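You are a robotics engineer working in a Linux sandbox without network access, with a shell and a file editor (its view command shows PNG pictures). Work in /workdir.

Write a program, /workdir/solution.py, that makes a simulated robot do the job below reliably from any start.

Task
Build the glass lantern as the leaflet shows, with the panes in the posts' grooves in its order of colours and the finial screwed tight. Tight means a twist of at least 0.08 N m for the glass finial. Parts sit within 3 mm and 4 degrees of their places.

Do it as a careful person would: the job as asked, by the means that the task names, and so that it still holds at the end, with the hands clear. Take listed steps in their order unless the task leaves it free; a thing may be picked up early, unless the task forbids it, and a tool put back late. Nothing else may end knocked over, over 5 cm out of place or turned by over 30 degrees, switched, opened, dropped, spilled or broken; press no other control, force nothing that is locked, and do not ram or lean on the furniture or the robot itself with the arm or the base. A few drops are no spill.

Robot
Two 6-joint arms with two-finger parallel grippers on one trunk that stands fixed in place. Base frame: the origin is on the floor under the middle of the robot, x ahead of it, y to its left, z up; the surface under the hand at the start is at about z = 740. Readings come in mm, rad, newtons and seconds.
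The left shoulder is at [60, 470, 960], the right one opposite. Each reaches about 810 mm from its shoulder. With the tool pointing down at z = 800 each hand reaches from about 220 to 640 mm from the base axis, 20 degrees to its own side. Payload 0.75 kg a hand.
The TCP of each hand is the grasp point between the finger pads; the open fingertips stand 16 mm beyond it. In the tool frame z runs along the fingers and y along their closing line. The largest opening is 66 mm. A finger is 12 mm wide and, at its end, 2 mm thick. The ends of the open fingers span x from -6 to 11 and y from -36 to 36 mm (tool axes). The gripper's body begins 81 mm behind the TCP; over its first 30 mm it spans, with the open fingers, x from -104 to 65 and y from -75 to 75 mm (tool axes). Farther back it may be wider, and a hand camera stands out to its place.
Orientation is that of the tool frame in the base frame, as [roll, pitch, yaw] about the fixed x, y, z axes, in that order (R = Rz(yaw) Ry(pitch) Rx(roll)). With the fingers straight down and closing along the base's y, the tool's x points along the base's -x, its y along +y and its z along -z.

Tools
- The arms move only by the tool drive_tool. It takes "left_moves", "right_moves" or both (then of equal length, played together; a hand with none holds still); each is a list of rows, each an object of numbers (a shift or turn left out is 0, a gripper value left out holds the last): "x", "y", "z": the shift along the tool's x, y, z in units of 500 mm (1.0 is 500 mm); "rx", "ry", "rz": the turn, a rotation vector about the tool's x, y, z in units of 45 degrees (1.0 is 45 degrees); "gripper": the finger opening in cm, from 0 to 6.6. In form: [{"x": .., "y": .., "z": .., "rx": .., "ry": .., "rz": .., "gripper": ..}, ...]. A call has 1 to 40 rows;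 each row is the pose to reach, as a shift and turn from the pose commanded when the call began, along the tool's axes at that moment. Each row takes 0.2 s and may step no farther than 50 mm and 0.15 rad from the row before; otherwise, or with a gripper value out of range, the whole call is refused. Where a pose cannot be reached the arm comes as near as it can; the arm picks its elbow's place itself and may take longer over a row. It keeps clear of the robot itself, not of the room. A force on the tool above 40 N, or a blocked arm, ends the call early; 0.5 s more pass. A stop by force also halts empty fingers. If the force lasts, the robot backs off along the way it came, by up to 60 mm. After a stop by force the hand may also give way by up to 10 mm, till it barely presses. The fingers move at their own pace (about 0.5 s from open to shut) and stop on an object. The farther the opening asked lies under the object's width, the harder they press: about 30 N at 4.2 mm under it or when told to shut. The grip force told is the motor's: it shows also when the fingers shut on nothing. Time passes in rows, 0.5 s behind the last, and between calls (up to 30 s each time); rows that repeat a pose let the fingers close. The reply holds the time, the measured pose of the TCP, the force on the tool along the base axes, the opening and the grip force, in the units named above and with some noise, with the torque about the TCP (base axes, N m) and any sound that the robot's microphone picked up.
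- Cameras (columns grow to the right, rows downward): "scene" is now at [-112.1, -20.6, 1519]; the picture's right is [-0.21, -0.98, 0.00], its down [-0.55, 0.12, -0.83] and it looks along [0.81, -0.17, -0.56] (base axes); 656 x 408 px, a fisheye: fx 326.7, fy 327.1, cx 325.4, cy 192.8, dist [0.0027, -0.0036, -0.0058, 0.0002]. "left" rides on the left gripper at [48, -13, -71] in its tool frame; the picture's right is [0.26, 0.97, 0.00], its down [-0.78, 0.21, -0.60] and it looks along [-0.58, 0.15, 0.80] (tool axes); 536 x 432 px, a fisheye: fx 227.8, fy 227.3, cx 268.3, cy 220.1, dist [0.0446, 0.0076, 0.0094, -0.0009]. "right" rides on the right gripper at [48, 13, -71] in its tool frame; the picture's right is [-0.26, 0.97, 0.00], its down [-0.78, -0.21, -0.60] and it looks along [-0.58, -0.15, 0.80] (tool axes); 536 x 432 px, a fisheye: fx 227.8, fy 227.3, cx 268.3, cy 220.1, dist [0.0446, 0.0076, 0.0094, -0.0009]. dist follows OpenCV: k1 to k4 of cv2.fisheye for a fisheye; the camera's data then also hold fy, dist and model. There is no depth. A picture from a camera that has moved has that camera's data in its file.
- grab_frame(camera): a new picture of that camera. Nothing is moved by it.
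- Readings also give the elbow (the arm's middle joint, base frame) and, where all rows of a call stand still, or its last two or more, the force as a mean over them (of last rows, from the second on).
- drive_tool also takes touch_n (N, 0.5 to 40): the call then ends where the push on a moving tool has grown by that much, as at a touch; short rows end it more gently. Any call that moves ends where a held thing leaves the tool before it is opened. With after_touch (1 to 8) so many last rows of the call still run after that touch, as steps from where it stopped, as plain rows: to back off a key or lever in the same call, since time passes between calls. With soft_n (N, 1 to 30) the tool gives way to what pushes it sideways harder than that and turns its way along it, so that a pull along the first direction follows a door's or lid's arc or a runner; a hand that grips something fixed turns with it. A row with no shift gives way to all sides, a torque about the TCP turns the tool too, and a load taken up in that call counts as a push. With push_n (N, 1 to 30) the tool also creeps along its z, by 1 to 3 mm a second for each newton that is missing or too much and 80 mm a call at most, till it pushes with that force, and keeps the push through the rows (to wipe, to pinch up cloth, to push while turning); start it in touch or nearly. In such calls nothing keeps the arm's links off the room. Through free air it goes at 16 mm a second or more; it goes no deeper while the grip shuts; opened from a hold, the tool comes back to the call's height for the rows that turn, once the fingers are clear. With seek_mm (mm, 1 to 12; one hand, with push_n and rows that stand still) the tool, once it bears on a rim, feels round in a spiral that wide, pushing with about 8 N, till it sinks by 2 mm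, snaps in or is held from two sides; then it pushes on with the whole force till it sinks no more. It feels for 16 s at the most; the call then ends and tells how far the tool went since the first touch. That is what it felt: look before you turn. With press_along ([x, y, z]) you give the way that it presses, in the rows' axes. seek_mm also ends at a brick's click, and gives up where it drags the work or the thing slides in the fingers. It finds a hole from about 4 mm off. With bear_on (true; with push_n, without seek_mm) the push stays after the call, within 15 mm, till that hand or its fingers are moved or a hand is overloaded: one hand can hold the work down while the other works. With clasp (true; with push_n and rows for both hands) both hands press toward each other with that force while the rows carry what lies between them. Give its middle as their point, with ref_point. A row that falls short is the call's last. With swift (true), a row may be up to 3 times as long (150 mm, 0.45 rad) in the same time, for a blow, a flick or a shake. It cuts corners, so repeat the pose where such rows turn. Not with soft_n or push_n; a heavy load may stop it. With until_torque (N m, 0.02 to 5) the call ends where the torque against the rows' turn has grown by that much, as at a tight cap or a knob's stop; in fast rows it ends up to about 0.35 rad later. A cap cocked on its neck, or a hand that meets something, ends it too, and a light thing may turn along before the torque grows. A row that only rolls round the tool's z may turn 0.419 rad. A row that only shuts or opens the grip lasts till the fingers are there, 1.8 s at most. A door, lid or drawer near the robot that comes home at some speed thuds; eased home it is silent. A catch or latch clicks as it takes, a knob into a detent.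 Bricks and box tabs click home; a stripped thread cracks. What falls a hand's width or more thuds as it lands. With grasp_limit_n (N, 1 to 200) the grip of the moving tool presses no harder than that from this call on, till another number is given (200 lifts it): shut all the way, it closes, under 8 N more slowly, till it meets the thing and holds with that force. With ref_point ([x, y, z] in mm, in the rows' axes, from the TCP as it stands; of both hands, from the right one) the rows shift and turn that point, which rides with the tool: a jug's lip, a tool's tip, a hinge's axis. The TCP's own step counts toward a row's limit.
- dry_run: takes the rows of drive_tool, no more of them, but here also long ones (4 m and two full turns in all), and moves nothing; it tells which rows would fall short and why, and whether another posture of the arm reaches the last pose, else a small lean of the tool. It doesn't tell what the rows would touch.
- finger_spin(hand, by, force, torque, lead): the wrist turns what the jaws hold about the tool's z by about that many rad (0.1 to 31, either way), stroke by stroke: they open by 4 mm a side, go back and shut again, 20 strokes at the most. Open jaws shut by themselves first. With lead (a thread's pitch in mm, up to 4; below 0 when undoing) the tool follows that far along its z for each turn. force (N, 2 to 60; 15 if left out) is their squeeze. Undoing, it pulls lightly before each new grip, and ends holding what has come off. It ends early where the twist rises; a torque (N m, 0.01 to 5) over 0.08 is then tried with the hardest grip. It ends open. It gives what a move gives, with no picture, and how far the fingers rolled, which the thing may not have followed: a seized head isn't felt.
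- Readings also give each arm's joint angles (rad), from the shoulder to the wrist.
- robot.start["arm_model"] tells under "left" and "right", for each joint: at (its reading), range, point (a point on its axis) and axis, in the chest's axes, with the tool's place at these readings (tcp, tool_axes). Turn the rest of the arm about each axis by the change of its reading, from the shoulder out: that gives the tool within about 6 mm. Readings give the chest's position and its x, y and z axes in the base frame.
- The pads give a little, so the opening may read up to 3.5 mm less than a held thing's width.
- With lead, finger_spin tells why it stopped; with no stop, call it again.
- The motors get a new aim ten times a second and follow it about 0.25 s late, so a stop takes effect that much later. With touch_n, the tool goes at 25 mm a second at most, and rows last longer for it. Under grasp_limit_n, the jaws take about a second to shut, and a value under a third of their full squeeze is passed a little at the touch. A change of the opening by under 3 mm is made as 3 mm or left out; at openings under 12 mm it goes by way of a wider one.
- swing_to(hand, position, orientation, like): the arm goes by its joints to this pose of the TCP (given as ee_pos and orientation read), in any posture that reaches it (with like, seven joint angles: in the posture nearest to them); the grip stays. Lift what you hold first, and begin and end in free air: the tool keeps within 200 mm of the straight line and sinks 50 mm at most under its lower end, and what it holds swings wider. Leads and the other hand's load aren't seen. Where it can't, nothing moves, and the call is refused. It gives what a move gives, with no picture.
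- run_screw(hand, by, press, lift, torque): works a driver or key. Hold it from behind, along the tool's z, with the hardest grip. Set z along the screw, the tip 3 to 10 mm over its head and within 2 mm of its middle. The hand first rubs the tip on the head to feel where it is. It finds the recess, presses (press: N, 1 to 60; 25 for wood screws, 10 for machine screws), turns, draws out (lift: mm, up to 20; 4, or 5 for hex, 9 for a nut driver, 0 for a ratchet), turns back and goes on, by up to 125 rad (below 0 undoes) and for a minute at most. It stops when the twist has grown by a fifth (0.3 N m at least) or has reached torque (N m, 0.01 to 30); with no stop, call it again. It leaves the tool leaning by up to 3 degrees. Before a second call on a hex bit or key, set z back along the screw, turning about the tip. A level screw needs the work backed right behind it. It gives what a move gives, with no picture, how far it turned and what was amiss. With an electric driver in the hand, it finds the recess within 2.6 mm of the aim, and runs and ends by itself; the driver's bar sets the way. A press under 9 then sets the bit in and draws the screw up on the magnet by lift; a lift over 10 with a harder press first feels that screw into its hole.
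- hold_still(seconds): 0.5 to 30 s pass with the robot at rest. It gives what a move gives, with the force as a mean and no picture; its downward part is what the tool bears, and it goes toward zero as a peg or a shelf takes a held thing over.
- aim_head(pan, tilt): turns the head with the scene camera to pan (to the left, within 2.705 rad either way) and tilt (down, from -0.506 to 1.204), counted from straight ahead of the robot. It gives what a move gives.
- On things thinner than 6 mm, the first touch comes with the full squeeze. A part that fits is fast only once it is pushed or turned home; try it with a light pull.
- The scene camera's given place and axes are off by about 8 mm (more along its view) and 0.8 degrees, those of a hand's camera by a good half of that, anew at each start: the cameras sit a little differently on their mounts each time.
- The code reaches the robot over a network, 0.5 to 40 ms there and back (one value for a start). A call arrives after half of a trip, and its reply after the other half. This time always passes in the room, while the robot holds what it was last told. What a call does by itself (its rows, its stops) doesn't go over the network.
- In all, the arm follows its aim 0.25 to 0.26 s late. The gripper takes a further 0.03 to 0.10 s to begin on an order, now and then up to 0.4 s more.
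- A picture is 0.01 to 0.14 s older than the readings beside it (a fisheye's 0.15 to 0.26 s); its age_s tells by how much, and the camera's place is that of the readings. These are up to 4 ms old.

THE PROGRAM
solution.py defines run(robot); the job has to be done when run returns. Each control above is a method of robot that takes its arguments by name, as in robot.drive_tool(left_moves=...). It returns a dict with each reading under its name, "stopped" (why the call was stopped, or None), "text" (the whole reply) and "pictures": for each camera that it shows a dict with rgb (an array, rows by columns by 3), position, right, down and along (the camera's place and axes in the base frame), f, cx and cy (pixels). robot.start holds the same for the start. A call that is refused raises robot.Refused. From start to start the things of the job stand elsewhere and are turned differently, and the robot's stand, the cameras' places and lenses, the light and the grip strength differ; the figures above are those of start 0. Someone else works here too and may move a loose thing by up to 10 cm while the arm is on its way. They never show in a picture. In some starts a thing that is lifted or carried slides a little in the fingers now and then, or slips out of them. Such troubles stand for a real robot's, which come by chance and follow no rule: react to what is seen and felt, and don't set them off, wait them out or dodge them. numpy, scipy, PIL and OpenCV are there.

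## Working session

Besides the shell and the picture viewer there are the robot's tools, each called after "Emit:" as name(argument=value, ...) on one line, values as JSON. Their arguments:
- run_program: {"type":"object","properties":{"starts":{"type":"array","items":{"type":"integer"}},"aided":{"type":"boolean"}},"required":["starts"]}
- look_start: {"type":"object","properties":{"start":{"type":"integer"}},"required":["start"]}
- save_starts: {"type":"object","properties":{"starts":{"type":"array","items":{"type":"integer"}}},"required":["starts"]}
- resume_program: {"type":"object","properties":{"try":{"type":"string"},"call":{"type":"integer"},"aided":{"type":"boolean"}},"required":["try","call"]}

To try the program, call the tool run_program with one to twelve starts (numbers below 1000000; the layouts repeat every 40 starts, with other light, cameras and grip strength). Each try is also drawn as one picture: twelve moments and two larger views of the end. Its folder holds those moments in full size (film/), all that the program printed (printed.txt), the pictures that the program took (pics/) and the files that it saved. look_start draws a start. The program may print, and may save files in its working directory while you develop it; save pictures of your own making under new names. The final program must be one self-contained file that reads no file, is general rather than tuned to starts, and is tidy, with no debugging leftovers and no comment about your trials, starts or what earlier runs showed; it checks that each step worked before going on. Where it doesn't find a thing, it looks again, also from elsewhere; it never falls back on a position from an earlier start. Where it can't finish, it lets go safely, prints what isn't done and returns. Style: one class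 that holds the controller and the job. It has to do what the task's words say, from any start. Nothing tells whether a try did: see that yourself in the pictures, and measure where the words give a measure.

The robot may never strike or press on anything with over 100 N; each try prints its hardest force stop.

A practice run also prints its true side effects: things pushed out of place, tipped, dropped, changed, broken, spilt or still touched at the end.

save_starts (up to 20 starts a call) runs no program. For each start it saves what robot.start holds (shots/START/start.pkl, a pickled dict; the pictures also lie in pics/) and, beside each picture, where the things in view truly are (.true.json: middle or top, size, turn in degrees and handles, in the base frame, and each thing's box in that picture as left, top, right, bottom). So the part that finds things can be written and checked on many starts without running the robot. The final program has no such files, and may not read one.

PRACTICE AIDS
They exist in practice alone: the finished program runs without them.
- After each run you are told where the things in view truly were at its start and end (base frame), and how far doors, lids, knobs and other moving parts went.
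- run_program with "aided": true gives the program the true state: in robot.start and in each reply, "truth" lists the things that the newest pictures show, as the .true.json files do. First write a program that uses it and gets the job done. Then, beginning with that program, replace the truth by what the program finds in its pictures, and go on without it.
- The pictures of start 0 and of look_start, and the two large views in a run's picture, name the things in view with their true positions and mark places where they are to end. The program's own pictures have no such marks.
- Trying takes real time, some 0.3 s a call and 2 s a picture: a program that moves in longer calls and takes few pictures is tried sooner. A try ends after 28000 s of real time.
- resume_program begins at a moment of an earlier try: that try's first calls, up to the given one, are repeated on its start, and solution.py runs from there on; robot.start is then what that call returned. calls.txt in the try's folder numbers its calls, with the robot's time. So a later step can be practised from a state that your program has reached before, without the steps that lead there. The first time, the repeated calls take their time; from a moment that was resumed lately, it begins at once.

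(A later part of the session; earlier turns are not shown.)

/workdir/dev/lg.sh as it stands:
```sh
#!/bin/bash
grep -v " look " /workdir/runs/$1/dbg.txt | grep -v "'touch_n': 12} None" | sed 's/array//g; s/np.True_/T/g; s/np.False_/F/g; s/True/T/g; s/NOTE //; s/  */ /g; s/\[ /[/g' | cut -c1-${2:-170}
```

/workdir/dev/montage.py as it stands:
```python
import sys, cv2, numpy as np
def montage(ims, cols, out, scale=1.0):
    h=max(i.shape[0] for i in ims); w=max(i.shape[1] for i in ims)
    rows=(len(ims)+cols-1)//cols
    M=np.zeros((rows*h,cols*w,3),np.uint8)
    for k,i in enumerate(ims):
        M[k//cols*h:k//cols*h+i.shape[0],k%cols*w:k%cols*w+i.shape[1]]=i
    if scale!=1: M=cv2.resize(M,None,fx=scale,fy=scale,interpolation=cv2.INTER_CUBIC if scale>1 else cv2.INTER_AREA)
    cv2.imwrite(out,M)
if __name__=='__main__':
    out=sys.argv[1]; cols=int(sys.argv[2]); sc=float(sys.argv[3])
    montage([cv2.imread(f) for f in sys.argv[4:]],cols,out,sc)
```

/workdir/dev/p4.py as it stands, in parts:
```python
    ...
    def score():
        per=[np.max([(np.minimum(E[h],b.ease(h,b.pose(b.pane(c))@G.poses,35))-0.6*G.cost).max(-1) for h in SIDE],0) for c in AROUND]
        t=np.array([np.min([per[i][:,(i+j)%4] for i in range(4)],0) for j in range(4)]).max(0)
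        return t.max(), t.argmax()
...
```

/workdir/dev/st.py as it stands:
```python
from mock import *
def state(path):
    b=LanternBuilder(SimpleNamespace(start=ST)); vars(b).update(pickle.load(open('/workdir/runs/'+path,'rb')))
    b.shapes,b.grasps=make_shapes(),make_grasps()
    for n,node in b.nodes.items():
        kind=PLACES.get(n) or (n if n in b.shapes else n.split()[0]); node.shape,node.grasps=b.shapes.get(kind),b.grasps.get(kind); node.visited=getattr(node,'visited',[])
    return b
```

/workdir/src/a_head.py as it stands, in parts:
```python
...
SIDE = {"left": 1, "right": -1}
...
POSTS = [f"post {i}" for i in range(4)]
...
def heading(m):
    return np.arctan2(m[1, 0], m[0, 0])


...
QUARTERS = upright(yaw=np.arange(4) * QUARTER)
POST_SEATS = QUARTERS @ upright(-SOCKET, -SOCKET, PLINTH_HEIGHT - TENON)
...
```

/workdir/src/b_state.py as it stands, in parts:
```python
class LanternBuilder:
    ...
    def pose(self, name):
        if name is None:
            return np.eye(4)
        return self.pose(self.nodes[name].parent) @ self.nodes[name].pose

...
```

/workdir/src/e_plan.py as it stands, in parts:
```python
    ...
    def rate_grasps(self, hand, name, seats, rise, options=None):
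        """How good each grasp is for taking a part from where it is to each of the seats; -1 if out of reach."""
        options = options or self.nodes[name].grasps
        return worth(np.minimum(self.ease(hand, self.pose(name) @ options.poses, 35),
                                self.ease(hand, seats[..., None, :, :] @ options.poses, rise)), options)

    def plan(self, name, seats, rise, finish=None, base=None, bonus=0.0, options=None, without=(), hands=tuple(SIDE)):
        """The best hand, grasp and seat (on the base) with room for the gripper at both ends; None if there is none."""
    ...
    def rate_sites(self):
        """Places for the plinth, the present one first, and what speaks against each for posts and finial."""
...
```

Emit:
run_program(starts=[320,321,323,324,325,327,328,332,333,335,345,359])

```text
start 320: the program ran to its end; ended at 675 s after 401 calls; force stops 0; side effects: none; picture: runs/029_start320/film.png
truly, at the start (base frame, mm): lantern plinth middle [474.0, 9.0, 755.0], turned 16.0 degrees; grooved corner post middle [498.0, 343.0, 812.0], turned -86.0 degrees; grooved corner post middle [501.0, 288.0, 812.0], turned -86.0 degrees; grooved corner post middle [505.0, 233.0, 812.0], turned 4.0 degrees; grooved corner post middle [509.0, 178.0, 812.0], turned -176.0 degrees; teal lantern pane middle [567.0, -211.0, 802.0], turned -121.0 degrees; yellow lantern pane middle [498.0, -170.0, 802.0], turned -121.0 degrees; red lantern pane middle [506.0, -305.0, 802.0], turned -121.0 degrees; blue lantern pane middle [441.0, -266.0, 802.0], turned -121.0 degrees; battery tea light middle [330.0, -101.0, 759.0], turned 74.0 degrees; lantern roof middle [355.0, 293.0, 765.0], turned 135.0 degrees; glass finial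 middle [294.0, 60.0, 754.0], turned -148.0 degrees; pane stand middle [502.0, -237.0, 753.0], turned -121.0 degrees; post stand middle [503.0, 261.0, 751.0], turned -86.0 degrees
truly, at the end (base frame, mm): lantern plinth middle [303.0, 23.0, 755.0], turned 99.0 degrees; grooved corner post middle [338.0, 72.0, 815.0], turned -172.0 degrees; grooved corner post middle [253.0, 59.0, 814.0], turned -83.0 degrees; grooved corner post middle [267.0, -27.0, 814.0], turned 9.0 degrees; grooved corner post middle [352.0, -12.0, 814.0], turned 99.0 degrees; teal lantern pane middle [310.0, -20.0, 820.0], turned -171.0 degrees; red lantern pane middle [296.0, 65.0, 820.0], turned -171.0 degrees; blue lantern pane middle [260.0, 15.0, 820.0], turned -82.0 degrees; lantern roof middle [302.0, 22.0, 896.0], turned 98.0 degrees; glass finial middle [302.0, 22.0, 929.0], turned -49.0 degrees; post stand middle [500.0, 262.0, 751.0], turned -86.0 degrees; pane stand middle [502.0, -237.0, 753.0], turned -121.0 degrees
The lantern is built.

start 321: the program ran to its end; ended at 674 s after 378 calls; force stops 0; side effects: none; picture: runs/029_start321/film.png
truly, at the start (base frame, mm): lantern plinth middle [452.0, 86.0, 755.0], turned -6.0 degrees; grooved corner post middle [563.0, 427.0, 812.0], turned -98.0 degrees; grooved corner post middle [555.0, 372.0, 812.0], turned -98.0 degrees; grooved corner post middle [547.0, 318.0, 812.0], turned -8.0 degrees; grooved corner post middle [539.0, 263.0, 812.0], turned 172.0 degrees; teal lantern pane middle [411.0, -72.0, 802.0], turned -67.0 degrees; yellow lantern pane middle [337.0, -102.0, 802.0], turned -67.0 degrees; red lantern pane middle [451.0, -176.0, 802.0], turned -67.0 degrees; blue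 lantern pane middle [380.0, -206.0, 802.0], turned -67.0 degrees; battery tea light middle [303.0, 153.0, 759.0], turned -163.0 degrees; lantern roof middle [388.0, 284.0, 765.0], turned 48.0 degrees; glass finial middle [573.0, 79.0, 754.0], turned -50.0 degrees; pane stand middle [394.0, -139.0, 753.0], turned -67.0 degrees
truly, at the end (base frame, mm): lantern plinth middle [325.0, 48.0, 755.0], turned 20.0 degrees; grooved corner post middle [351.0, 102.0, 814.0], turned -161.0 degrees; grooved corner post middle [270.0, 74.0, 814.0], turned -72.0 degrees; grooved corner post middle [299.0, -7.0, 814.0], turned 19.0 degrees; grooved corner post middle [380.0, 21.0, 814.0], turned 110.0 degrees; teal lantern pane middle [339.0, 7.0, 820.0], turned -161.0 degrees; red lantern pane middle [311.0, 87.0, 820.0], turned -160.0 degrees; blue lantern pane middle [285.0, 34.0, 820.0], turned -71.0 degrees; lantern roof middle [325.0, 48.0, 896.0], turned 19.0 degrees; glass finial middle [325.0, 48.0, 929.0], turned 41.0 degrees; post stand middle [549.0, 345.0, 751.0], turned -98.0 degrees
Setback: the finial is not seen where it should be
The lantern is built.

start 323: the program ran to its end; ended at 680 s after 384 calls; force stops 0; side effects: none; picture: runs/029_start323/film.png
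truly, at the start (base frame, mm): lantern plinth middle [343.0, 26.0, 755.0], turned -67.0 degrees; grooved corner post middle [495.0, 248.0, 812.0], turned -80.0 degrees; grooved corner post middle [505.0, 194.0, 812.0], turned -80.0 degrees; grooved corner post middle [515.0, 140.0, 812.0], turned 10.0 degrees; grooved corner post middle [525.0, 86.0, 812.0], turned -170.0 degrees; teal lantern pane middle [434.0, -230.0, 802.0], turned -113.0 degrees; yellow lantern pane middle [361.0, -198.0, 802.0], turned -113.0 degrees; red lantern pane middle [387.0, -332.0, 802.0], turned -113.0 degrees; blue lantern pane middle [316.0, -301.0, 802.0], turned -113.0 degrees; battery tea light middle [443.0, -98.0, 759.0], turned -115.0 degrees; lantern roof middle [314.0, 195.0, 765.0], turned -102.0 degrees; glass finial middle [503.0, 2.0, 754.0], turned -179.0 degrees; pane stand middle [374.0, -265.0, 753.0], turned -113.0 degrees; post stand middle [510.0, 167.0, 751.0], turned -80.0 degrees; lantern leaflet middle [701.0, -125.0, 873.0], turned -88.0 degrees
truly, at the end (base frame, mm): lantern plinth middle [305.0, -34.0, 755.0], turned -80.0 degrees; grooved corner post middle [340.0, 16.0, 814.0], turned -170.0 degrees; grooved corner post middle [255.0, 1.0, 814.0], turned -81.0 degrees; grooved corner post middle [270.0, -83.0, 814.0], turned 9.0 degrees; grooved corner post middle [355.0, -68.0, 814.0], turned 98.0 degrees; teal lantern pane middle [312.0, -76.0, 820.0], turned -170.0 degrees; red lantern pane middle [297.0, 9.0, 820.0], turned -170.0 degrees; blue lantern pane middle [263.0, -41.0, 820.0], turned -80.0 degrees; lantern roof middle [305.0, -33.0, 896.0], turned -81.0 degrees; glass finial middle [305.0, -33.0, 929.0], turned 53.0 degrees;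 pane stand middle [373.0, -265.0, 753.0], turned -113.0 degrees
The lantern is built.

start 324: the program ran to its end; ended at 686 s after 398 calls; force stops 0; side effects: none; picture: runs/029_start324/film.png
truly, at the start (base frame, mm): lantern plinth middle [535.0, 28.0, 755.0], turned 29.0 degrees; grooved corner post middle [577.0, 352.0, 812.0], turned -111.0 degrees; grooved corner post middle [557.0, 300.0, 812.0], turned -111.0 degrees; grooved corner post middle [538.0, 249.0, 812.0], turned -21.0 degrees; grooved corner post middle [519.0, 198.0, 812.0], turned 159.0 degrees; teal lantern pane middle [478.0, -141.0, 802.0], turned -84.0 degrees; yellow lantern pane middle [399.0, -150.0, 802.0], turned -84.0 degrees; red lantern pane middle [487.0, -253.0, 802.0], turned -84.0 degrees; blue lantern pane middle [411.0, -261.0, 802.0], turned -84.0 degrees; battery tea light middle [304.0, -167.0, 759.0], turned 22.0 degrees; lantern roof middle [371.0, 258.0, 765.0], turned 36.0 degrees; glass finial middle [358.0, -37.0, 754.0], turned 97.0 degrees; pane stand middle [443.0, -201.0, 753.0], turned -84.0 degrees; post stand middle [548.0, 275.0, 751.0], turned -111.0 degrees
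truly, at the end (base frame, mm): lantern plinth middle [306.0, -17.0, 755.0], turned 21.0 degrees; grooved corner post middle [250.0, 7.0, 814.0], turned -70.0 degrees; grooved corner post middle [330.0, 38.0, 814.0], turned -160.0 degrees; grooved corner post middle [281.0, -73.0, 814.0], turned 20.0 degrees; grooved corner post middle [361.0, -42.0, 815.0], turned 110.0 degrees; teal lantern pane middle [320.0, -57.0, 820.0], turned -160.0 degrees; red lantern pane middle [290.0, 23.0, 820.0], turned -160.0 degrees; blue lantern pane middle [265.0, -33.0, 820.0], turned -69.0 degrees; lantern roof middle [305.0, -17.0, 896.0], turned 20.0 degrees; glass finial middle [305.0, -17.0, 929.0], turned -37.0 degrees; pane stand middle [443.0, -201.0, 753.0], turned -84.0 degrees
The lantern is built.

start 325: the program ran to its end; ended at 685 s after 412 calls; force stops 0; side effects: none; picture: runs/029_start325/film.png
truly, at the start (base frame, mm): lantern plinth middle [487.0, 67.0, 755.0], turned -172.0 degrees; grooved corner post middle [589.0, 357.0, 812.0], turned -104.0 degrees; grooved corner post middle [576.0, 304.0, 812.0], turned -104.0 degrees; grooved corner post middle [562.0, 251.0, 812.0], turned -14.0 degrees; grooved corner post middle [549.0, 197.0, 812.0], turned 166.0 degrees; teal lantern pane middle [543.0, -88.0, 802.0], turned -97.0 degrees; yellow lantern pane middle [464.0, -79.0, 802.0], turned -97.0 degrees; red lantern pane middle [527.0, -199.0, 802.0], turned -97.0 degrees; blue lantern pane middle [451.0, -190.0, 802.0], turned -97.0 degrees; battery tea light middle [331.0, -280.0, 759.0], turned -107.0 degrees; lantern roof middle [311.0, 189.0, 765.0], turned 49.0 degrees; post stand middle [569.0, 277.0,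 751.0], turned -104.0 degrees
truly, at the end (base frame, mm): lantern plinth middle [311.0, -27.0, 755.0], turned 180.0 degrees; grooved corner post middle [268.0, 16.0, 814.0], turned -91.0 degrees; grooved corner post middle [354.0, 16.0, 814.0], turned 179.0 degrees; grooved corner post middle [268.0, -70.0, 815.0], turned -2.0 degrees; grooved corner post middle [353.0, -70.0, 814.0], turned 88.0 degrees; teal lantern pane middle [311.0, 16.0, 820.0], turned 179.0 degrees; yellow lantern pane middle [268.0, -27.0, 820.0], turned -90.0 degrees; red lantern pane middle [311.0, -70.0, 820.0], turned 179.0 degrees; lantern roof middle [311.0, -27.0, 896.0], turned 88.0 degrees; glass finial middle [311.0, -27.0, 929.0], turned 163.0 degrees
The lantern is built.

start 327: the program ran to its end; ended at 709 s after 411 calls; force stops 0; side effects: none; picture: runs/029_start327/film.png
truly, at the start (base frame, mm): lantern plinth middle [363.0, 52.0, 755.0], turned 82.0 degrees; grooved corner post middle [555.0, 251.0, 812.0], turned -85.0 degrees; grooved corner post middle [560.0, 196.0, 812.0], turned -85.0 degrees; grooved corner post middle [564.0, 142.0, 812.0], turned 5.0 degrees; grooved corner post middle [569.0, 87.0, 812.0], turned -175.0 degrees; teal lantern pane middle [530.0, -135.0, 802.0], turned -93.0 degrees; yellow lantern pane middle [450.0, -130.0, 802.0], turned -93.0 degrees; red lantern pane middle [520.0, -246.0, 802.0], turned -93.0 degrees; blue lantern pane middle [443.0, -242.0, 802.0], turned -93.0 degrees; battery tea light middle [478.0, 3.0, 759.0], turned -165.0 degrees; lantern roof middle [330.0, 233.0, 765.0], turned -129.0 degrees; glass finial middle [286.0, -197.0, 754.0], turned 38.0 degrees; pane stand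 middle [485.0, -188.0, 753.0], turned -93.0 degrees
truly, at the end (base frame, mm): lantern plinth middle [305.0, -70.0, 755.0], turned 91.0 degrees; grooved corner post middle [262.0, -27.0, 814.0], turned -91.0 degrees; grooved corner post middle [348.0, -26.0, 814.0], turned 180.0 degrees; grooved corner post middle [263.0, -113.0, 814.0], turned -1.0 degrees; grooved corner post middle [348.0, -113.0, 814.0], turned 90.0 degrees; teal lantern pane middle [306.0, -113.0, 820.0], turned 180.0 degrees; red lantern pane middle [305.0, -27.0, 820.0], turned 180.0 degrees; blue lantern pane middle [262.0, -70.0, 820.0], turned -90.0 degrees; lantern roof middle [305.0, -70.0, 896.0], turned -91.0 degrees; glass finial middle [305.0, -70.0, 929.0], turned -111.0 degrees
The lantern is built.

start 328: the program ran to its end; ended at 666 s after 399 calls; force stops 0; side effects: none; picture: runs/029_start328/film.png
truly, at the start (base frame, mm): lantern plinth middle [431.0, 47.0, 755.0], turned -104.0 degrees; grooved corner post middle [526.0, 356.0, 812.0], turned -69.0 degrees; grooved corner post middle [546.0, 305.0, 812.0], turned -69.0 degrees; grooved corner post middle [567.0, 254.0, 812.0], turned 21.0 degrees; grooved corner post middle [587.0, 202.0, 812.0], turned -159.0 degrees; teal lantern pane middle [478.0, -173.0, 802.0], turned -125.0 degrees; yellow lantern pane middle [412.0, -127.0, 802.0], turned -125.0 degrees; red lantern pane middle [411.0, -263.0, 802.0], turned -125.0 degrees; blue lantern pane middle [348.0, -219.0, 802.0], turned -125.0 degrees; battery tea light middle [347.0, 174.0, 759.0], turned -171.0 degrees; lantern roof middle [372.0, 314.0, 765.0], turned 6.0 degrees; glass finial middle [582.0, -65.0, 754.0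], turned 150.0 degrees; post stand middle [557.0, 279.0, 751.0], turned -69.0 degrees; pane stand middle [412.0, -195.0, 753.0], turned -125.0 degrees; lantern leaflet middle [784.0, 65.0, 873.0], turned -95.0 degrees
truly, at the end (base frame, mm): lantern plinth middle [314.0, -27.0, 755.0], turned -90.0 degrees; grooved corner post middle [357.0, 16.0, 815.0], turned 179.0 degrees; grooved corner post middle [271.0, 16.0, 814.0], turned -92.0 degrees; grooved corner post middle [271.0, -70.0, 814.0], turned -2.0 degrees; grooved corner post middle [357.0, -70.0, 815.0], turned 89.0 degrees; teal lantern pane middle [314.0, 16.0, 820.0], turned 179.0 degrees; yellow lantern pane middle [271.0, -27.0, 820.0], turned -90.0 degrees; red lantern pane middle [314.0, -70.0, 820.0], turned 180.0 degrees; lantern roof middle [314.0, -27.0, 897.0], turned 88.0 degrees; glass finial middle [314.0, -27.0, 929.0], turned 5.0 degrees; pane stand middle [411.0, -195.0, 753.0], turned -125.0 degrees
The lantern is built.

start 332: the program ran to its end; ended at 685 s after 416 calls; force stops 0; side effects: none; picture: runs/029_start332/film.png
truly, at the start (base frame, mm): lantern plinth middle [481.0, 36.0, 755.0], turned 8.0 degrees; grooved corner post middle [568.0, 324.0, 812.0], turned -94.0 degrees; grooved corner post middle [564.0, 269.0, 812.0], turned -94.0 degrees; grooved corner post middle [560.0, 214.0, 812.0], turned -4.0 degrees; grooved corner post middle [556.0, 160.0, 812.0], turned 176.0 degrees; teal lantern pane middle [453.0, -112.0, 802.0], turned -65.0 degrees; yellow lantern pane middle [380.0, -146.0, 802.0], turned -65.0 degrees; red lantern pane middle [497.0, -214.0, 802.0], turned -65.0 degrees; blue lantern pane middle [428.0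, -247.0, 802.0], turned -65.0 degrees; battery tea light middle [301.0, -118.0, 759.0], turned 82.0 degrees; lantern roof middle [315.0, 173.0, 765.0], turned 172.0 degrees; glass finial middle [583.0, -96.0, 754.0], turned -133.0 degrees; post stand middle [562.0, 242.0, 751.0], turned -94.0 degrees
truly, at the end (base frame, mm): lantern plinth middle [293.0, 12.0, 755.0], turned 11.0 degrees; grooved corner post middle [328.0, 62.0, 814.0], turned -170.0 degrees; grooved corner post middle [243.0, 47.0, 814.0], turned -81.0 degrees; grooved corner post middle [259.0, -38.0, 814.0], turned 9.0 degrees; grooved corner post middle [343.0, -22.0, 814.0], turned 99.0 degrees; teal lantern pane middle [301.0, -30.0, 820.0], turned -170.0 degrees; red lantern pane middle [286.0, 55.0, 820.0], turned 10.0 degrees; blue lantern pane middle [251.0, 5.0, 820.0], turned -80.0 degrees; lantern roof middle [293.0, 12.0, 896.0], turned -171.0 degrees; glass finial middle [293.0, 12.0, 929.0], turned 2.0 degrees
The lantern is built.

start 333: the program ran to its end; ended at 648 s after 377 calls; force stops 0; side effects: none; picture: runs/029_start333/film.png
truly, at the start (base frame, mm): lantern plinth middle [372.0, 15.0, 755.0], turned 58.0 degrees; grooved corner post middle [526.0, 270.0, 812.0], turned -70.0 degrees; grooved corner post middle [545.0, 218.0, 812.0], turned -70.0 degrees; grooved corner post middle [565.0, 167.0, 812.0], turned 20.0 degrees; grooved corner post middle [584.0, 115.0, 812.0], turned -160.0 degrees; teal lantern pane middle [582.0, -164.0, 802.0], turned -95.0 degrees; yellow lantern pane middle [503.0, -157.0, 802.0], turned -95.0 degrees; red lantern pane middle [569.0, -275.0, 802.0], turned -95.0 degrees; blue lantern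 pane middle [493.0, -268.0, 802.0], turned -95.0 degrees; battery tea light middle [401.0, -248.0, 759.0], turned -136.0 degrees; lantern roof middle [379.0, 294.0, 765.0], turned 45.0 degrees; glass finial middle [326.0, -267.0, 754.0], turned 73.0 degrees; pane stand middle [536.0, -216.0, 753.0], turned -95.0 degrees; lantern leaflet middle [776.0, -110.0, 873.0], turned -99.0 degrees
truly, at the end (base frame, mm): lantern plinth middle [316.0, -25.0, 755.0], turned 20.0 degrees; grooved corner post middle [371.0, -51.0, 814.0], turned 110.0 degrees; grooved corner post middle [342.0, 30.0, 815.0], turned -160.0 degrees; grooved corner post middle [290.0, -80.0, 814.0], turned 19.0 degrees; grooved corner post middle [261.0, 1.0, 814.0], turned -72.0 degrees; yellow lantern pane middle [301.0, 15.0, 820.0], turned -161.0 degrees; red lantern pane middle [275.0, -40.0, 820.0], turned -70.0 degrees; blue lantern pane middle [330.0, -66.0, 820.0], turned -161.0 degrees; lantern roof middle [316.0, -25.0, 896.0], turned 109.0 degrees; glass finial middle [316.0, -25.0, 929.0], turned -90.0 degrees
The lantern is built.

start 335: the program ran to its end; ended at 673 s after 395 calls; force stops 0; side effects: none; picture: runs/029_start335/film.png
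truly, at the start (base frame, mm): lantern plinth middle [368.0, 171.0, 755.0], turned -48.0 degrees; grooved corner post middle [569.0, 347.0, 812.0], turned -107.0 degrees; grooved corner post middle [553.0, 294.0, 812.0], turned -107.0 degrees; grooved corner post middle [537.0, 241.0, 812.0], turned -17.0 degrees; grooved corner post middle [521.0, 189.0, 812.0], turned 163.0 degrees; teal lantern pane middle [519.0, -98.0, 802.0], turned -86.0 degrees; yellow lantern pane middle [440.0, -104.0, 802.0], turned -86.0 degrees; red lantern pane middle [524.0, -210.0, 802.0], turned -86.0 degrees; blue lantern pane middle [448.0, -216.0, 802.0], turned -86.0 degrees; battery tea light middle [507.0, 99.0, 759.0], turned 131.0 degrees; lantern roof middle [348.0, 348.0, 765.0], turned 95.0 degrees; glass finial middle [484.0, 11.0, 754.0], turned 88.0 degrees; post stand middle [545.0, 268.0, 751.0], turned -107.0 degrees; pane stand middle [482.0, -157.0, 753.0], turned -86.0 degrees; lantern leaflet middle [751.0, 133.0, 873.0], turned -88.0 degrees
truly, at the end (base frame, mm): lantern plinth middle [298.0, -17.0, 755.0], turned -90.0 degrees; grooved corner post middle [340.0, 26.0, 814.0], turned 179.0 degrees; grooved corner post middle [254.0, 26.0, 814.0], turned -90.0 degrees; grooved corner post middle [255.0, -60.0, 814.0], turned 0.0 degrees; grooved corner post middle [340.0, -60.0, 815.0], turned 89.0 degrees; teal lantern pane middle [297.0, 26.0, 820.0], turned 179.0 degrees; yellow lantern pane middle [254.0, -16.0, 820.0], turned -90.0 degrees; red lantern pane middle [297.0, -60.0, 820.0], turned -1.0 degrees; lantern roof middle [297.0, -17.0, 896.0], turned 179.0 degrees; glass finial middle [297.0, -17.0, 929.0], turned -177.0 degrees
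The lantern is built.

start 345: the program ran to its end; ended at 766 s after 445 calls; force stops 0; side effects: none; picture: runs/029_start345/film.png
truly, at the start (base frame, mm): lantern plinth middle [449.0, -4.0, 755.0], turned -87.0 degrees; grooved corner post middle [595.0, 307.0, 812.0], turned -112.0 degrees; grooved corner post middle [575.0, 256.0, 812.0], turned -112.0 degrees; grooved corner post middle [554.0, 205.0, 812.0], turned -22.0 degrees; grooved corner post middle [533.0, 154.0, 812.0], turned 158.0 degrees; teal lantern pane middle [457.0, -188.0, 802.0], turned -65.0 degrees; yellow lantern pane middle [385.0, -222.0, 802.0], turned -65.0 degrees; red lantern pane middle [502.0, -291.0, 802.0], turned -65.0 degrees; blue lantern pane middle [433.0, -323.0, 802.0], turned -65.0 degrees; battery tea light middle [337.0, -11.0, 759.0], turned -171.0 degrees; lantern roof middle [363.0, 163.0, 765.0], turned -84.0 degrees; glass finial middle [584.0, 34.0, 754.0], turned 58.0 degrees; pane stand middle [444.0, -256.0, 753.0], turned -65.0 degrees; post stand middle [564.0, 231.0, 751.0], turned -112.0 degrees
truly, at the end (base frame, mm): lantern plinth middle [350.0, -43.0, 755.0], turned -89.0 degrees; grooved corner post middle [306.0, -1.0, 814.0], turned -89.0 degrees; grooved corner post middle [392.0, 1.0, 814.0], turned -179.0 degrees; grooved corner post middle [307.0, -86.0, 814.0], turned 0.0 degrees; grooved corner post middle [393.0, -85.0, 814.0], turned 91.0 degrees; teal lantern pane middle [350.0, -86.0, 820.0], turned 1.0 degrees; red lantern pane middle [349.0, 0.0, 820.0], turned 1.0 degrees; blue lantern pane middle [307.0, -44.0, 820.0], turned -90.0 degrees; lantern roof middle [349.0, -42.0, 896.0],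 turned 1.0 degrees; glass finial middle [312.0, -218.0, 754.0], turned -126.0 degrees; post stand middle [561.0, 232.0, 751.0], turned -112.0 degrees; pane stand middle [443.0, -257.0, 753.0], turned -65.0 degrees
Setback: the finial is not seen where it should be
Setback: the finial is not seen where it should be
Setback: the finial is not seen where it should be
Setback: the finial is not seen where it should be
Setback: the finial is not seen where it should be
Not done: finial

start 359: the program ran to its end; ended at 1511 s after 932 calls; force stops 0; side effects: none; picture: runs/029_start359/film.png
truly, at the start (base frame, mm): lantern plinth middle [376.0, -60.0, 755.0], turned -95.0 degrees; grooved corner post middle [556.0, 195.0, 812.0], turned -68.0 degrees; grooved corner post middle [577.0, 144.0, 812.0], turned -68.0 degrees; grooved corner post middle [598.0, 93.0, 812.0], turned 22.0 degrees; grooved corner post middle [619.0, 42.0, 812.0], turned -158.0 degrees; teal lantern pane middle [582.0, -164.0, 802.0], turned -90.0 degrees; yellow lantern pane middle [502.0, -164.0, 802.0], turned -90.0 degrees; red lantern pane middle [578.0, -276.0, 802.0], turned -90.0 degrees; blue lantern pane middle [502.0, -276.0, 802.0], turned -90.0 degrees; battery tea light middle [402.0, -189.0, 759.0], turned 64.0 degrees; lantern roof middle [424.0, 236.0, 765.0], turned 13.0 degrees; glass finial middle [671.0, -79.0, 754.0], turned -158.0 degrees; pane stand middle [540.0, -220.0, 753.0], turned -90.0 degrees
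truly, at the end (base frame, mm): lantern plinth middle [340.0, -85.0, 755.0], turned -109.0 degrees; grooved corner post middle [395.0, -58.0, 814.0], turned 161.0 degrees; grooved corner post middle [314.0, -31.0, 814.0], turned -109.0 degrees; grooved corner post middle [286.0, -112.0, 814.0], turned -19.0 degrees; grooved corner post middle [619.0, 43.0, 812.0], turned -158.0 degrees; teal lantern pane middle [582.0, -164.0, 802.0], turned -90.0 degrees; yellow lantern pane middle [502.0, -164.0, 802.0], turned -90.0 degrees; red lantern pane middle [578.0, -276.0, 802.0], turned -90.0 degrees; blue lantern pane middle [502.0, -276.0, 802.0], turned -90.0 degrees; battery tea light middle [341.0, -85.0, 783.0], turned 41.0 degrees; lantern roof middle [424.0, 236.0, 765.0], turned 13.0 degrees; glass finial middle [671.0, -79.0, 754.0], turned -158.0 degrees
Not done: post 3, pane 0, pane 1, pane 2, pane 3, roof, finial
```

```bash
cd /workdir; tail -75 runs/029_start345/dbg.txt | cut -c1-230; echo; dev/lg.sh 029_start359 200 | grep -E "PLAN|SETBACK|DROP|left the tool" | sed 's/ F \[.*//' | head -24
```

```text
[371 638s] search finial (308,-224,740) 1.14 (756,11,740) 0.84 (323,-199,740) 0.77 (385,-151,740) 0.80
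[371 638s] DUMP 371
[371 638s] NOTE PLAN finial start_thread right 0.5 0.0 [  0.    0.  176.5] F [ 1.3 -1.3 -0.8]
[374 645s] look 160 right plinth 81 q0.81 c0.42 s1, pane stand 218 q0.95 c0.84 s3, finial 77 q0.56 c0.39 s0
[376 648s] look 161 right plinth 93 q0.81 c0.52 s0, pane stand 191 q0.93 c0.76 s8, finial 106 q0.40 c0.33 s3 NO
[376 648s] NOTE SETBACK the finial is not seen where it should be F [0.5 0.1 0.1]
[380 654s] NOTE jump finial [ 3.3  2.5 -0.1 -0.  -0.  -0. ] 0.54 1.01 F
[380 654s] look 162 scene plinth 61 q0.91 c0.48 s0, pane stand 108 q0.94 c0.92 s0, post stand 86 q0.92 c0.91 s0, finial 26 q0.87 c0.49 s0
[381 654s] NOTE jump finial [ 3.5 -6.5 -0.1 -0.  -0.   0. ] 0.62 0.69 F
[381 654s] look 163 left plinth 61 q0.79 c0.44 s1, post stand 113 q0.92 c0.89 s0, finial 16 q0.76 c0.13 s0
[382 654s] NOTE jump finial [-12.5   4.5  -0.1   0.    0.   -0. ] 0.59 0.85 F
[382 654s] look 164 right plinth 70 q0.79 c0.53 s1, pane stand 156 q0.92 c0.92 s0, finial 34 q0.68 c0.53 s0
[382 654s] search finial (307,-226,740) 1.05 (761,-11,740) 0.86 (222,-388,740) 0.74 (322,-198,740) 0.84
[384 658s] NOTE jump finial [ 5.4  1.1 -0.1 -0.  -0.  -0. ] 0.62 0.92 F [-1.5 -1.1 -0.3]
[384 658s] look 165 right plinth 107 q0.82 c0.54 s1, pane stand 190 q0.94 c0.91 s2, finial 48 q0.74 c0.52 s0
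[384 658s] search finial (308,-225,740) 1.11 (322,-199,740) 0.79 (286,-140,740) 0.73 (216,-331,740) 0.79
[386 662s] look 166 right post stand 77 q0.85 c0.80 s0
[386 662s] search finial (308,-226,740) 1.13 (759,7,740) 0.81 (320,-196,740) 0.78 (286,-149,740) 0.76
[388 664s] look 167 right pane stand 69 q0.98 c0.86 s5
[388 664s] search finial (307,-225,740) 1.08 (756,11,740) 0.89 (760,234,740) 0.85 (322,-198,740) 0.78
[390 668s] NOTE jump finial [ 1.1 -2.  -0.1 -0.  -0.   0. ] 0.66 0.86 F [1.3 0.4 0.1]
[390 668s] look 168 right plinth 131 q0.87 c0.36 s0, pane stand 222 q0.96 c0.90 s1, finial 55 q0.73 c0.41 s0
[390 668s] search finial (307,-224,740) 1.10 (759,7,740) 0.84 (321,-197,740) 0.75 (286,-140,740) 0.75
[393 676s] look 169 left pane stand 51 q0.69 c0.82 s3, post stand 235 q0.74 c0.84 s1
[393 676s] search finial (307,-224,740) 1.09 (759,10,740) 0.85 (287,-139,740) 0.77 (322,-199,740) 0.79
[395 680s] look 170 left plinth 90 q0.92 c0.33 s2, post stand 145 q0.93 c0.91 s1
[395 680s] search finial (307,-224,740) 1.10 (757,9,740) 0.82 (322,-199,740) 0.81 (385,-151,740) 0.73
[395 680s] DUMP 395
[395 680s] NOTE PLAN finial start_thread right 0.5 0.0 [  0.    0.  176.5] F [ 2.8 -1.7  0.5]
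[398 688s] look 171 right plinth 133 q0.86 c0.41 s2, pane stand 125 q0.92 c0.79 s2, finial 76 q0.53 c0.51 s0
[400 690s] look 172 right plinth 105 q0.82 c0.61 s1, pane stand 133 q0.91 c0.67 s3, finial 106 q0.44 c0.50 s0 NO
[400 690s] NOTE SETBACK the finial is not seen where it should be F [ 0.2 -0.5  1. ]
[404 697s] look 173 scene plinth 61 q0.90 c0.45 s0, pane stand 109 q0.94 c0.92 s0, post stand 86 q0.93 c0.90 s0, finial 26 q0.70 c0.49 s0
[405 697s] look 174 left plinth 61 q0.78 c0.46 s0, post stand 112 q0.91 c0.87 s0, finial 19 q0.63 c0.23 s0
[406 697s] NOTE jump finial [-7.  -1.9 -0.  -0.   0.   0. ] 0.54 0.86 F
[406 697s] look 175 right plinth 70 q0.78 c0.56 s0, pane stand 156 q0.91 c0.93 s1, finial 34 q0.70 c0.53 s0
[406 697s] search finial (306,-222,740) 1.10 (762,-11,740) 0.87 (219,-408,740) 0.76 (322,-193,740) 0.81
[408 701s] NOTE jump finial [ 5.7  1.3 -0.1  0.  -0.  -0. ] 0.67 0.95 F [-0.4 -1.2 -0.6]
[408 701s] look 176 right plinth 109 q0.85 c0.54 s0, pane stand 190 q0.94 c0.89 s0, finial 47 q0.78 c0.50 s0
[408 701s] search finial (306,-222,740) 1.16 (320,-198,740) 0.86 (287,-139,740) 0.71 (223,-210,740) 0.73
[410 703s] look 177 right plinth 109 q0.82 c0.51 s3, pane stand 189 q0.95 c0.90 s1, finial 48 q0.78 c0.51 s0
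[410 703s] search finial (306,-224,740) 1.15 (321,-197,740) 0.78 (287,-138,740) 0.67 (223,-207,740) 0.75
[412 706s] look 178 right post stand 78 q0.83 c0.80 s2
[412 706s] search finial (306,-223,740) 1.17 (287,-138,740) 0.70 (321,-197,740) 0.75 (223,-212,740) 0.71
[414 709s] look 179 right pane stand 67 q0.98 c0.86 s4
[414 709s] search finial (307,-225,740) 1.16 (760,11,740) 0.87 (321,-198,740) 0.82 (286,-138,740) 0.71
[416 712s] look 180 right plinth 129 q0.84 c0.35 s2, pane stand 219 q0.97 c0.90 s0, finial 54 q0.59 c0.49 s1
[416 712s] search finial (307,-223,740) 1.17 (764,11,740) 0.95 (288,-137,740) 0.70 (322,-197,740) 0.77
[419 721s] look 181 left pane stand 56 q0.60 c0.83 s3, post stand 235 q0.73 c0.84 s2
[419 721s] search finial (307,-225,740) 1.16 (764,9,740) 0.95 (350,-187,740) 0.83 (287,-138,740) 0.70
[421 724s] look 182 left plinth 90 q0.90 c0.30 s0, post stand 146 q0.92 c0.90 s1
[421 724s] search finial (307,-223,740) 1.16 (321,-200,740) 0.79 (292,-136,740) 0.74 (223,-212,740) 0.68
[421 724s] DUMP 421
[421 724s] NOTE PLAN finial start_thread right 0.49 0.0 [  0.    0.  176.5] F [ 1.5 -1.7  0. ]
[424 733s] look 183 right plinth 66 q0.79 c0.34 s1, pane stand 246 q0.94 c0.89 s3, finial 77 q0.55 c0.48 s0
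[426 735s] look 184 right plinth 70 q0.85 c0.44 s0, pane stand 213 q0.90 c0.84 s7, finial 105 q0.40 c0.43 s0 NO
[426 735s] NOTE SETBACK the finial is not seen where it should be F [0.4 0.4 0.7]
[430 741s] NOTE jump finial [ 2.9  4.  -0.  -0.  -0.  -0. ] 0.47 0.98 F
[430 741s] look 185 scene plinth 61 q0.89 c0.43 s0, pane stand 109 q0.95 c0.92 s0, post stand 86 q0.93 c0.90 s0, finial 25 q0.84 c0.51 s0
[431 741s] NOTE jump finial [ 4.  -4.5 -0.   0.  -0.   0. ] 0.61 0.75 F
[431 741s] look 186 left plinth 61 q0.81 c0.46 s0, post stand 112 q0.92 c0.88 s0, finial 17 q0.79 c0.14 s0
[432 741s] look 187 right plinth 70 q0.81 c0.58 s0, pane stand 157 q0.91 c0.92 s0, finial 34 q0.57 c0.14 s2 NO
[432 741s] search finial (307,-225,740) 1.09 (761,-12,740) 0.91 (220,-388,740) 0.73 (385,-150,740) 0.82
[434 745s] look 188 right plinth 111 q0.80 c0.53 s1, pane stand 193 q0.96 c0.90 s0, finial 47 q0.81 c0.45 s15
[434 745s] search finial (308,-225,740) 1.13 (220,-388,740) 0.75 (215,-328,740) 0.79 (322,-199,740) 0.78
[436 749s] look 189 right post stand 76 q0.88 c0.78 s1
[436 749s] search finial (306,-225,740) 1.14 (763,9,740) 0.86 (321,-199,740) 0.78 (279,-110,740) 0.78
[438 751s] look 190 right pane stand 64 q0.97 c0.86 s10
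[438 751s] search finial (307,-225,740) 1.13 (755,12,740) 0.92 (217,-390,740) 0.72 (215,-330,740) 0.79
[440 754s] look 191 right plinth 131 q0.86 c0.35 s1, pane stand 222 q0.96 c0.90 s1, finial 55 q0.67 c0.43 s3
[440 754s] search finial (308,-225,740) 1.13 (762,7,740) 0.90 (323,-199,740) 0.76 (278,-109,740) 0.76
[443 763s] look 192 left pane stand 53 q0.68 c0.83 s3, post stand 235 q0.74 c0.85 s1
[443 763s] search finial (307,-225,740) 1.13 (761,8,740) 0.90 (322,-197,740) 0.76 (278,-109,740) 0.75
[445 766s] look 193 left plinth 91 q0.89 c0.28 s1, post stand 146 q0.91 c0.90 s1
[445 766s] search finial (308,-225,740) 1.14 (763,10,740) 0.84 (321,-198,740) 0.75 (351,-181,740) 0.77

[16 36s] PLAN tea light insert right 0.55 0.15 [0. 0. 24.]
[39 67s] PLAN post 2 insert left 0.32 0.6 [-43. -43. 10.]
[64 116s] PLAN post 0 insert left 0.46 0.45 [43. 43. 10.]
[89 156s] PLAN post 1 insert left 0.51 0.45 [-43. 43. 10.]
[120 210s] PLAN post 0 insert right 0.54 0.3 [43. -43. 10.]
[143 256s] PLAN post 0 insert right 0.54 0.3 [43. 43. 10.]
[164 290s] PLAN post 0 insert right 0.54 0.3 [43. -43. 10.]
[186 327s] PLAN post 0 insert right 0.54 0.3 [43. 43. 10.]
[209 362s] PLAN post 0 insert right 0.54 0.3 [43. -43. 10.]
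[231 398s] PLAN post 0 insert right 0.54 0.3 [43. 43. 10.]
[252 431s] PLAN post 0 insert right 0.54 0.3 [43. -43. 10.]
[276 469s] PLAN post 0 insert right 0.54 0.3 [43. 43. 10.]
[297 503s] PLAN post 0 insert right 0.54 0.3 [43. -43. 10.]
[327 552s] PLAN post 0 insert right 0.54 0.3 [43. 43. 10.]
[350 587s] PLAN post 0 insert right 0.54 0.3 [43. -43. 10.]
[380 636s] PLAN post 0 insert right 0.54 0.3 [43. 43. 10.]
[401 668s] PLAN post 0 insert right 0.54 0.3 [43. -43. 10.]
[423 704s] PLAN post 0 insert right 0.54 0.3 [43. 43. 10.]
[444 736s] PLAN post 0 insert right 0.54 0.3 [43. -43. 10.]
[465 770s] PLAN post 0 insert right 0.54 0.3 [43. 43. 10.]
[486 804s] PLAN post 0 insert right 0.54 0.3 [43. -43. 10.]
[510 840s] PLAN post 0 insert right 0.54 0.3 [43. 43. 10.]
[531 874s] PLAN post 0 insert right 0.54 0.3 [43. -43. 10.]
[553 909s] PLAN post 0 insert right 0.54 0.3 [43. 43. 10.]
```

```bash
cd /workdir && grep -n -B22 -A4 -m1 "SETBACK" runs/029_start345/dbg.txt | cut -c1-230; cat dev/sh.py; cd dev; cat > q2.py <<'E'
from st import *
b=state('029_start359/state16.pkl')
print({h:b.nodes[h+' arm'].offset*57.3 for h in SIDE}, b.front, b.pose('plinth')[:3,3], heading(b.pose('plinth'))*57.3)
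sites,tot=b.rate_sites(); print(tot[0], tot.min(), sites[tot.argmin()][:3,3])
print([np.round(b.rate_grasps('left',n,sites[0]@POST_SEATS,35).max(-1),2) for n in POSTS])
for f in ('state39','state64','state89','state120','state143'):
    b=state(f'029_start359/{f}.pkl'); print(f,{h:b.nodes[h+' arm'].offset*57.3 for h in ['left']}, b.pose('post 3')[:3,3], b.pose('plinth')[:2,3])
    for n in POSTS: print('   ',n,b.rate_grasps('left',n,b.pose('plinth')@POST_SEATS,35).max(-1), b.rate_grasps('left',n,b.pose(n)[None],35).max(), [ (p.score.round(2) if (p:=b.plan(n,POST_SEATS[k]@QUARTERS,35,None,'plinth')) else None) for k in range(4)])
E
python q2.py
```

```text
269-[300 523s] look 126 left plinth 119 q0.72 c0.43 s5, roof 333 q0.68 c0.95 s21
270-[302 525s] look 127 left plinth 88 q0.78 c0.37 s2, roof 308 q0.74 c0.83 s2
271-[302 525s] NOTE pick roof [ 0.3 -1.   0.7  0.1  0.4  0. ] F [-1.4 -0.2  1.1]
272-[303 526s] NOTE width 30.9 32.8 F [1.3 0.9 3.4]
273-[305 529s] look 128 left plinth 122 q0.81 c0.25 s2, roof 286 q0.75 c0.89 s1
274-[307 534s] look 129 left roof 292 q0.72 c0.95 s1
275-[309 535s] look 130 right plinth 69 q0.74 c0.56 s1, pane stand 155 q0.90 c0.93 s1, roof 94 q0.66 c0.92 s0, post 0 59 q0.74 c0.83 s0, post 1 63 q0.75 c0.71 s0, post 3 45 q0.72 c0.31 s0
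276-[310 535s] look 131 left roof 290 q0.73 c0.96 s0
277-[312 537s] look 132 right plinth 69 q0.74 c0.56 s0, pane stand 155 q0.90 c0.93 s1, roof 100 q0.66 c0.92 s0, post 0 59 q0.74 c0.83 s0, post 1 63 q0.77 c0.62 s0, post 3 44 q0.72 c0.29 s0
278-[313 537s] look 133 left roof 290 q0.74 c0.95 s0
279-[313 537s] NOTE dock roof [-1.1 -0.4  4.  -0.3  0.1 -0.3] F [-0.2  0.  -0.9]
280-[315 547s] NOTE swept [-1.2 -0.6  4.3 -1.9  1.8 -0. ] F [ 1.1 -3.1 -1.3]
281-[316 547s] look 134 right plinth 69 q0.74 c0.59 s0, pane stand 155 q0.90 c0.93 s1, roof 123 q0.64 c0.94 s0, post 0 45 q0.79 c0.88 s0, post 1 49 q0.70 c0.79 s0, post 3 40 q0.75 c0.29 s0
282-[317 547s] look 135 left roof 290 q0.74 c0.94 s0
283-[317 547s] NOTE seen [-1.4 -0.2  4.2 -1.9  1.8  0.1] F [ 1.1 -3.1 -1.3]
284-[318 550s] NOTE home [0.6 0.5 0.3 0.  0.1 0.2] F [ 0.3 -0.8  5.2]
285-[321 553s] look 136 left roof 332 q0.75 c0.93 s1
286-[321 553s] NOTE seated roof [ 0.6  1.3  0.4  0.2 -0.3  0.6] F [ 0.1 -1.  -1.5]
287-[321 553s] DUMP 321
288-[321 553s] NOTE PLAN finial start_thread right 0.5 0.0 [  0.    0.  176.5] F [ 0.1 -1.  -1.5]
289-[324 562s] look 137 right plinth 92 q0.81 c0.60 s0, pane stand 233 q0.94 c0.90 s2, post stand 48 q0.93 c0.77 s1, finial 79 q0.79 c0.81 s1
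290-[326 564s] look 138 right plinth 100 q0.79 c0.71 s0, pane stand 235 q0.89 c0.88 s3, post stand 46 q0.95 c0.67 s2, finial 105 q0.00 c0.35 s0 NO
291:[326 564s] NOTE SETBACK the finial is not seen where it should be F [ 0.1 -1.2  0.4]
292-[330 570s] look 139 scene plinth 61 q0.88 c0.46 s1, pane stand 108 q0.93 c0.92 s1, post stand 86 q0.92 c0.90 s2, finial 26 q0.00 c0.32 s0 NO
293-[331 570s] look 140 left plinth 61 q0.83 c0.47 s0, post stand 112 q0.93 c0.89 s0, finial 15 q0.11 c0.30 s0 NO
294-[332 570s] look 141 right plinth 69 q0.81 c0.55 s0, pane stand 156 q0.90 c0.92 s1, finial 40 q0.00 c0.32 s0 NO
295-[332 570s] search finial (308,-230,740) 1.11 (761,-12,740) 0.94 (322,-199,740) 0.82 (194,575,740) 0.65
# sh.py run cols scale [crop x0,y0,x1,y1] ids... : overlays
import sys,pickle,cv2,numpy as np
from montage import montage
run,cols,sc=sys.argv[1],int(sys.argv[2]),float(sys.argv[3]); ims=[]; crop=None; raw=False
for a in sys.argv[4:]:
    if a=='raw': raw=not raw; continue
    if ',' in a: crop=[int(x) for x in a.split(',')]; continue
    d=pickle.load(open(f'/workdir/runs/{run}/v{int(a):03d}.pkl','rb'))
    im=cv2.resize((255*(d['data']['rgb'][:,:,::-1]/255.)**.7).astype(np.uint8),None,fx=sc,fy=sc,interpolation=cv2.INTER_CUBIC)
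    if not raw:
        for u in (d['pts']+.5)*sc-.5: cv2.circle(im,(int(u[0]*16),int(u[1]*16)),10,(255,0,255),-1,cv2.LINE_AA,4)
    if crop: im=np.ascontiguousarray(im[int(crop[1]*sc):int(crop[3]*sc),int(crop[0]*sc):int(crop[2]*sc)])
    cv2.putText(im,a,(4,16),0,.6,(0,255,255),2); ims.append(im)
montage(ims,cols,'/workdir/tmp/m.png')
{'left': array([-0.41,  0.21, -0.13, -0.24,  1.66, -5.49]), 'right': array([ 0.42,  0.04,  0.03,  0.9 , -2.03,  0.92])} (np.float64(-0.015), np.float64(283.4)) [378.57 -54.56 740.  ] -4.401247023776814
0.15545196148206528 0.15545196148206528 [378.57 -54.56 740.  ]
[array([ 0.16, -1.  ,  0.47,  0.54]), array([ 0.16, -1.  ,  0.4 ,  0.51]), array([ 0.37, -0.26, -1.  , -0.03]), array([-1.  ,  0.12,  0.12, -1.  ])]
state39 {'left': array([-0.4 ,  0.21, -0.17, -0.24,  1.69, -5.49])} [622.21  50.01 747.92] [379.3  -55.59]
    post 0 [ 0.16 -1.    0.46  0.54] 0.544 [np.float64(0.45), np.float64(0.21), np.float64(0.46), np.float64(0.54)]
    post 1 [ 0.16 -1.    0.4   0.51] 0.5125000000000001 [np.float64(0.45), np.float64(0.21), np.float64(0.46), np.float64(0.51)]
    post 2 [ 0.37 -0.28 -1.   -0.05] 0.37171213716573637 [np.float64(0.32), np.float64(-0.01), np.float64(0.32), np.float64(0.32)]
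    post 3 [-1.    0.12  0.12 -1.  ] 0.11848550665367308 [None, None, None, None]
state64 {'left': array([-0.73,  0.26, -0.32, -0.17,  1.69, -5.25])} [622.46  50.04 747.85] [380.49 -54.56]
    post 0 [ 0.19 -1.    0.46  0.54] 0.544 [np.float64(0.45), np.float64(0.21), np.float64(0.46), np.float64(0.54)]
    post 1 [ 0.19 -1.    0.41  0.51] 0.5125000000000001 [np.float64(0.45), np.float64(0.21), np.float64(0.46), np.float64(0.51)]
    post 2 [ 0.45 -0.16 -1.    0.19] 0.45400000000000007 [np.float64(0.55), np.float64(0.55), np.float64(0.54), np.float64(0.55)]
    post 3 [-1.    0.12  0.12 -1.  ] 0.11910434783523344 [None, None, None, None]
state89 {'left': array([-0.72,  0.2 , -0.34, -0.06,  1.72, -4.88])} [622.25  50.03 747.81] [379.48 -54.54]
    post 0 [-1.    0.22  0.47  0.47] 0.4722289196616103 [np.float64(0.54), np.float64(0.54), np.float64(0.54), np.float64(0.54)]
    post 1 [ 0.18 -1.    0.41  0.51] 0.5125000000000001 [np.float64(0.45), None, np.float64(0.47), np.float64(0.51)]
    post 2 [ 0.45 -0.2  -1.    0.18] 0.45400000000000007 [np.float64(0.55), np.float64(0.55), np.float64(0.54), np.float64(0.55)]
    post 3 [-1.    0.12  0.12 -1.  ] 0.12119612804689628 [None, None, None, None]
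state120 {'left': array([-0.63,  0.27, -0.33, -0.15,  1.59, -4.9 ])} [622.23  49.87 747.78] [379.43 -55.07]
    post 0 [-1.    0.22  0.47  0.47] 0.4676204904240264 [np.float64(0.54), np.float64(0.54), np.float64(0.54), np.float64(0.54)]
    post 1 [ 0.17 -1.    0.47  0.55] 0.5485000000000001 [np.float64(0.55), np.float64(0.55), np.float64(0.54), np.float64(0.55)]
    post 2 [ 0.45 -0.24 -1.    0.17] 0.45400000000000007 [np.float64(0.55), np.float64(0.55), np.float64(0.54), np.float64(0.55)]
    post 3 [-1.    0.12  0.12 -1.  ] 0.11857226426698758 [np.float64(0.12), None, np.float64(0.12), np.float64(0.12)]
state143 {'left': array([-0.6 ,  0.28, -0.34, -0.13,  1.59, -4.89])} [622.27  49.82 747.78] [378.25 -55.12]
    post 0 [-0.24  0.22  0.22 -1.  ] 0.22322743543258572 [np.float64(0.55), np.float64(0.55), np.float64(0.54), np.float64(0.55)]
    post 1 [ 0.17 -1.    0.47  0.55] 0.5485000000000001 [np.float64(0.55), np.float64(0.55), np.float64(0.54), np.float64(0.55)]
    post 2 [ 0.45 -0.24 -1.    0.17] 0.45400000000000007 [np.float64(0.55), np.float64(0.55), np.float64(0.54), np.float64(0.55)]
    post 3 [-1.    0.12  0.12 -1.  ] 0.11749095188275333 [np.float64(0.12), np.float64(0.12), np.float64(0.12), np.float64(0.12)]
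```

```bash
cd /workdir/dev && python sh.py 029_start345 3 2 130,130,400,380 137 160 161 raw 138 160 161
```

```text
(no output)
```

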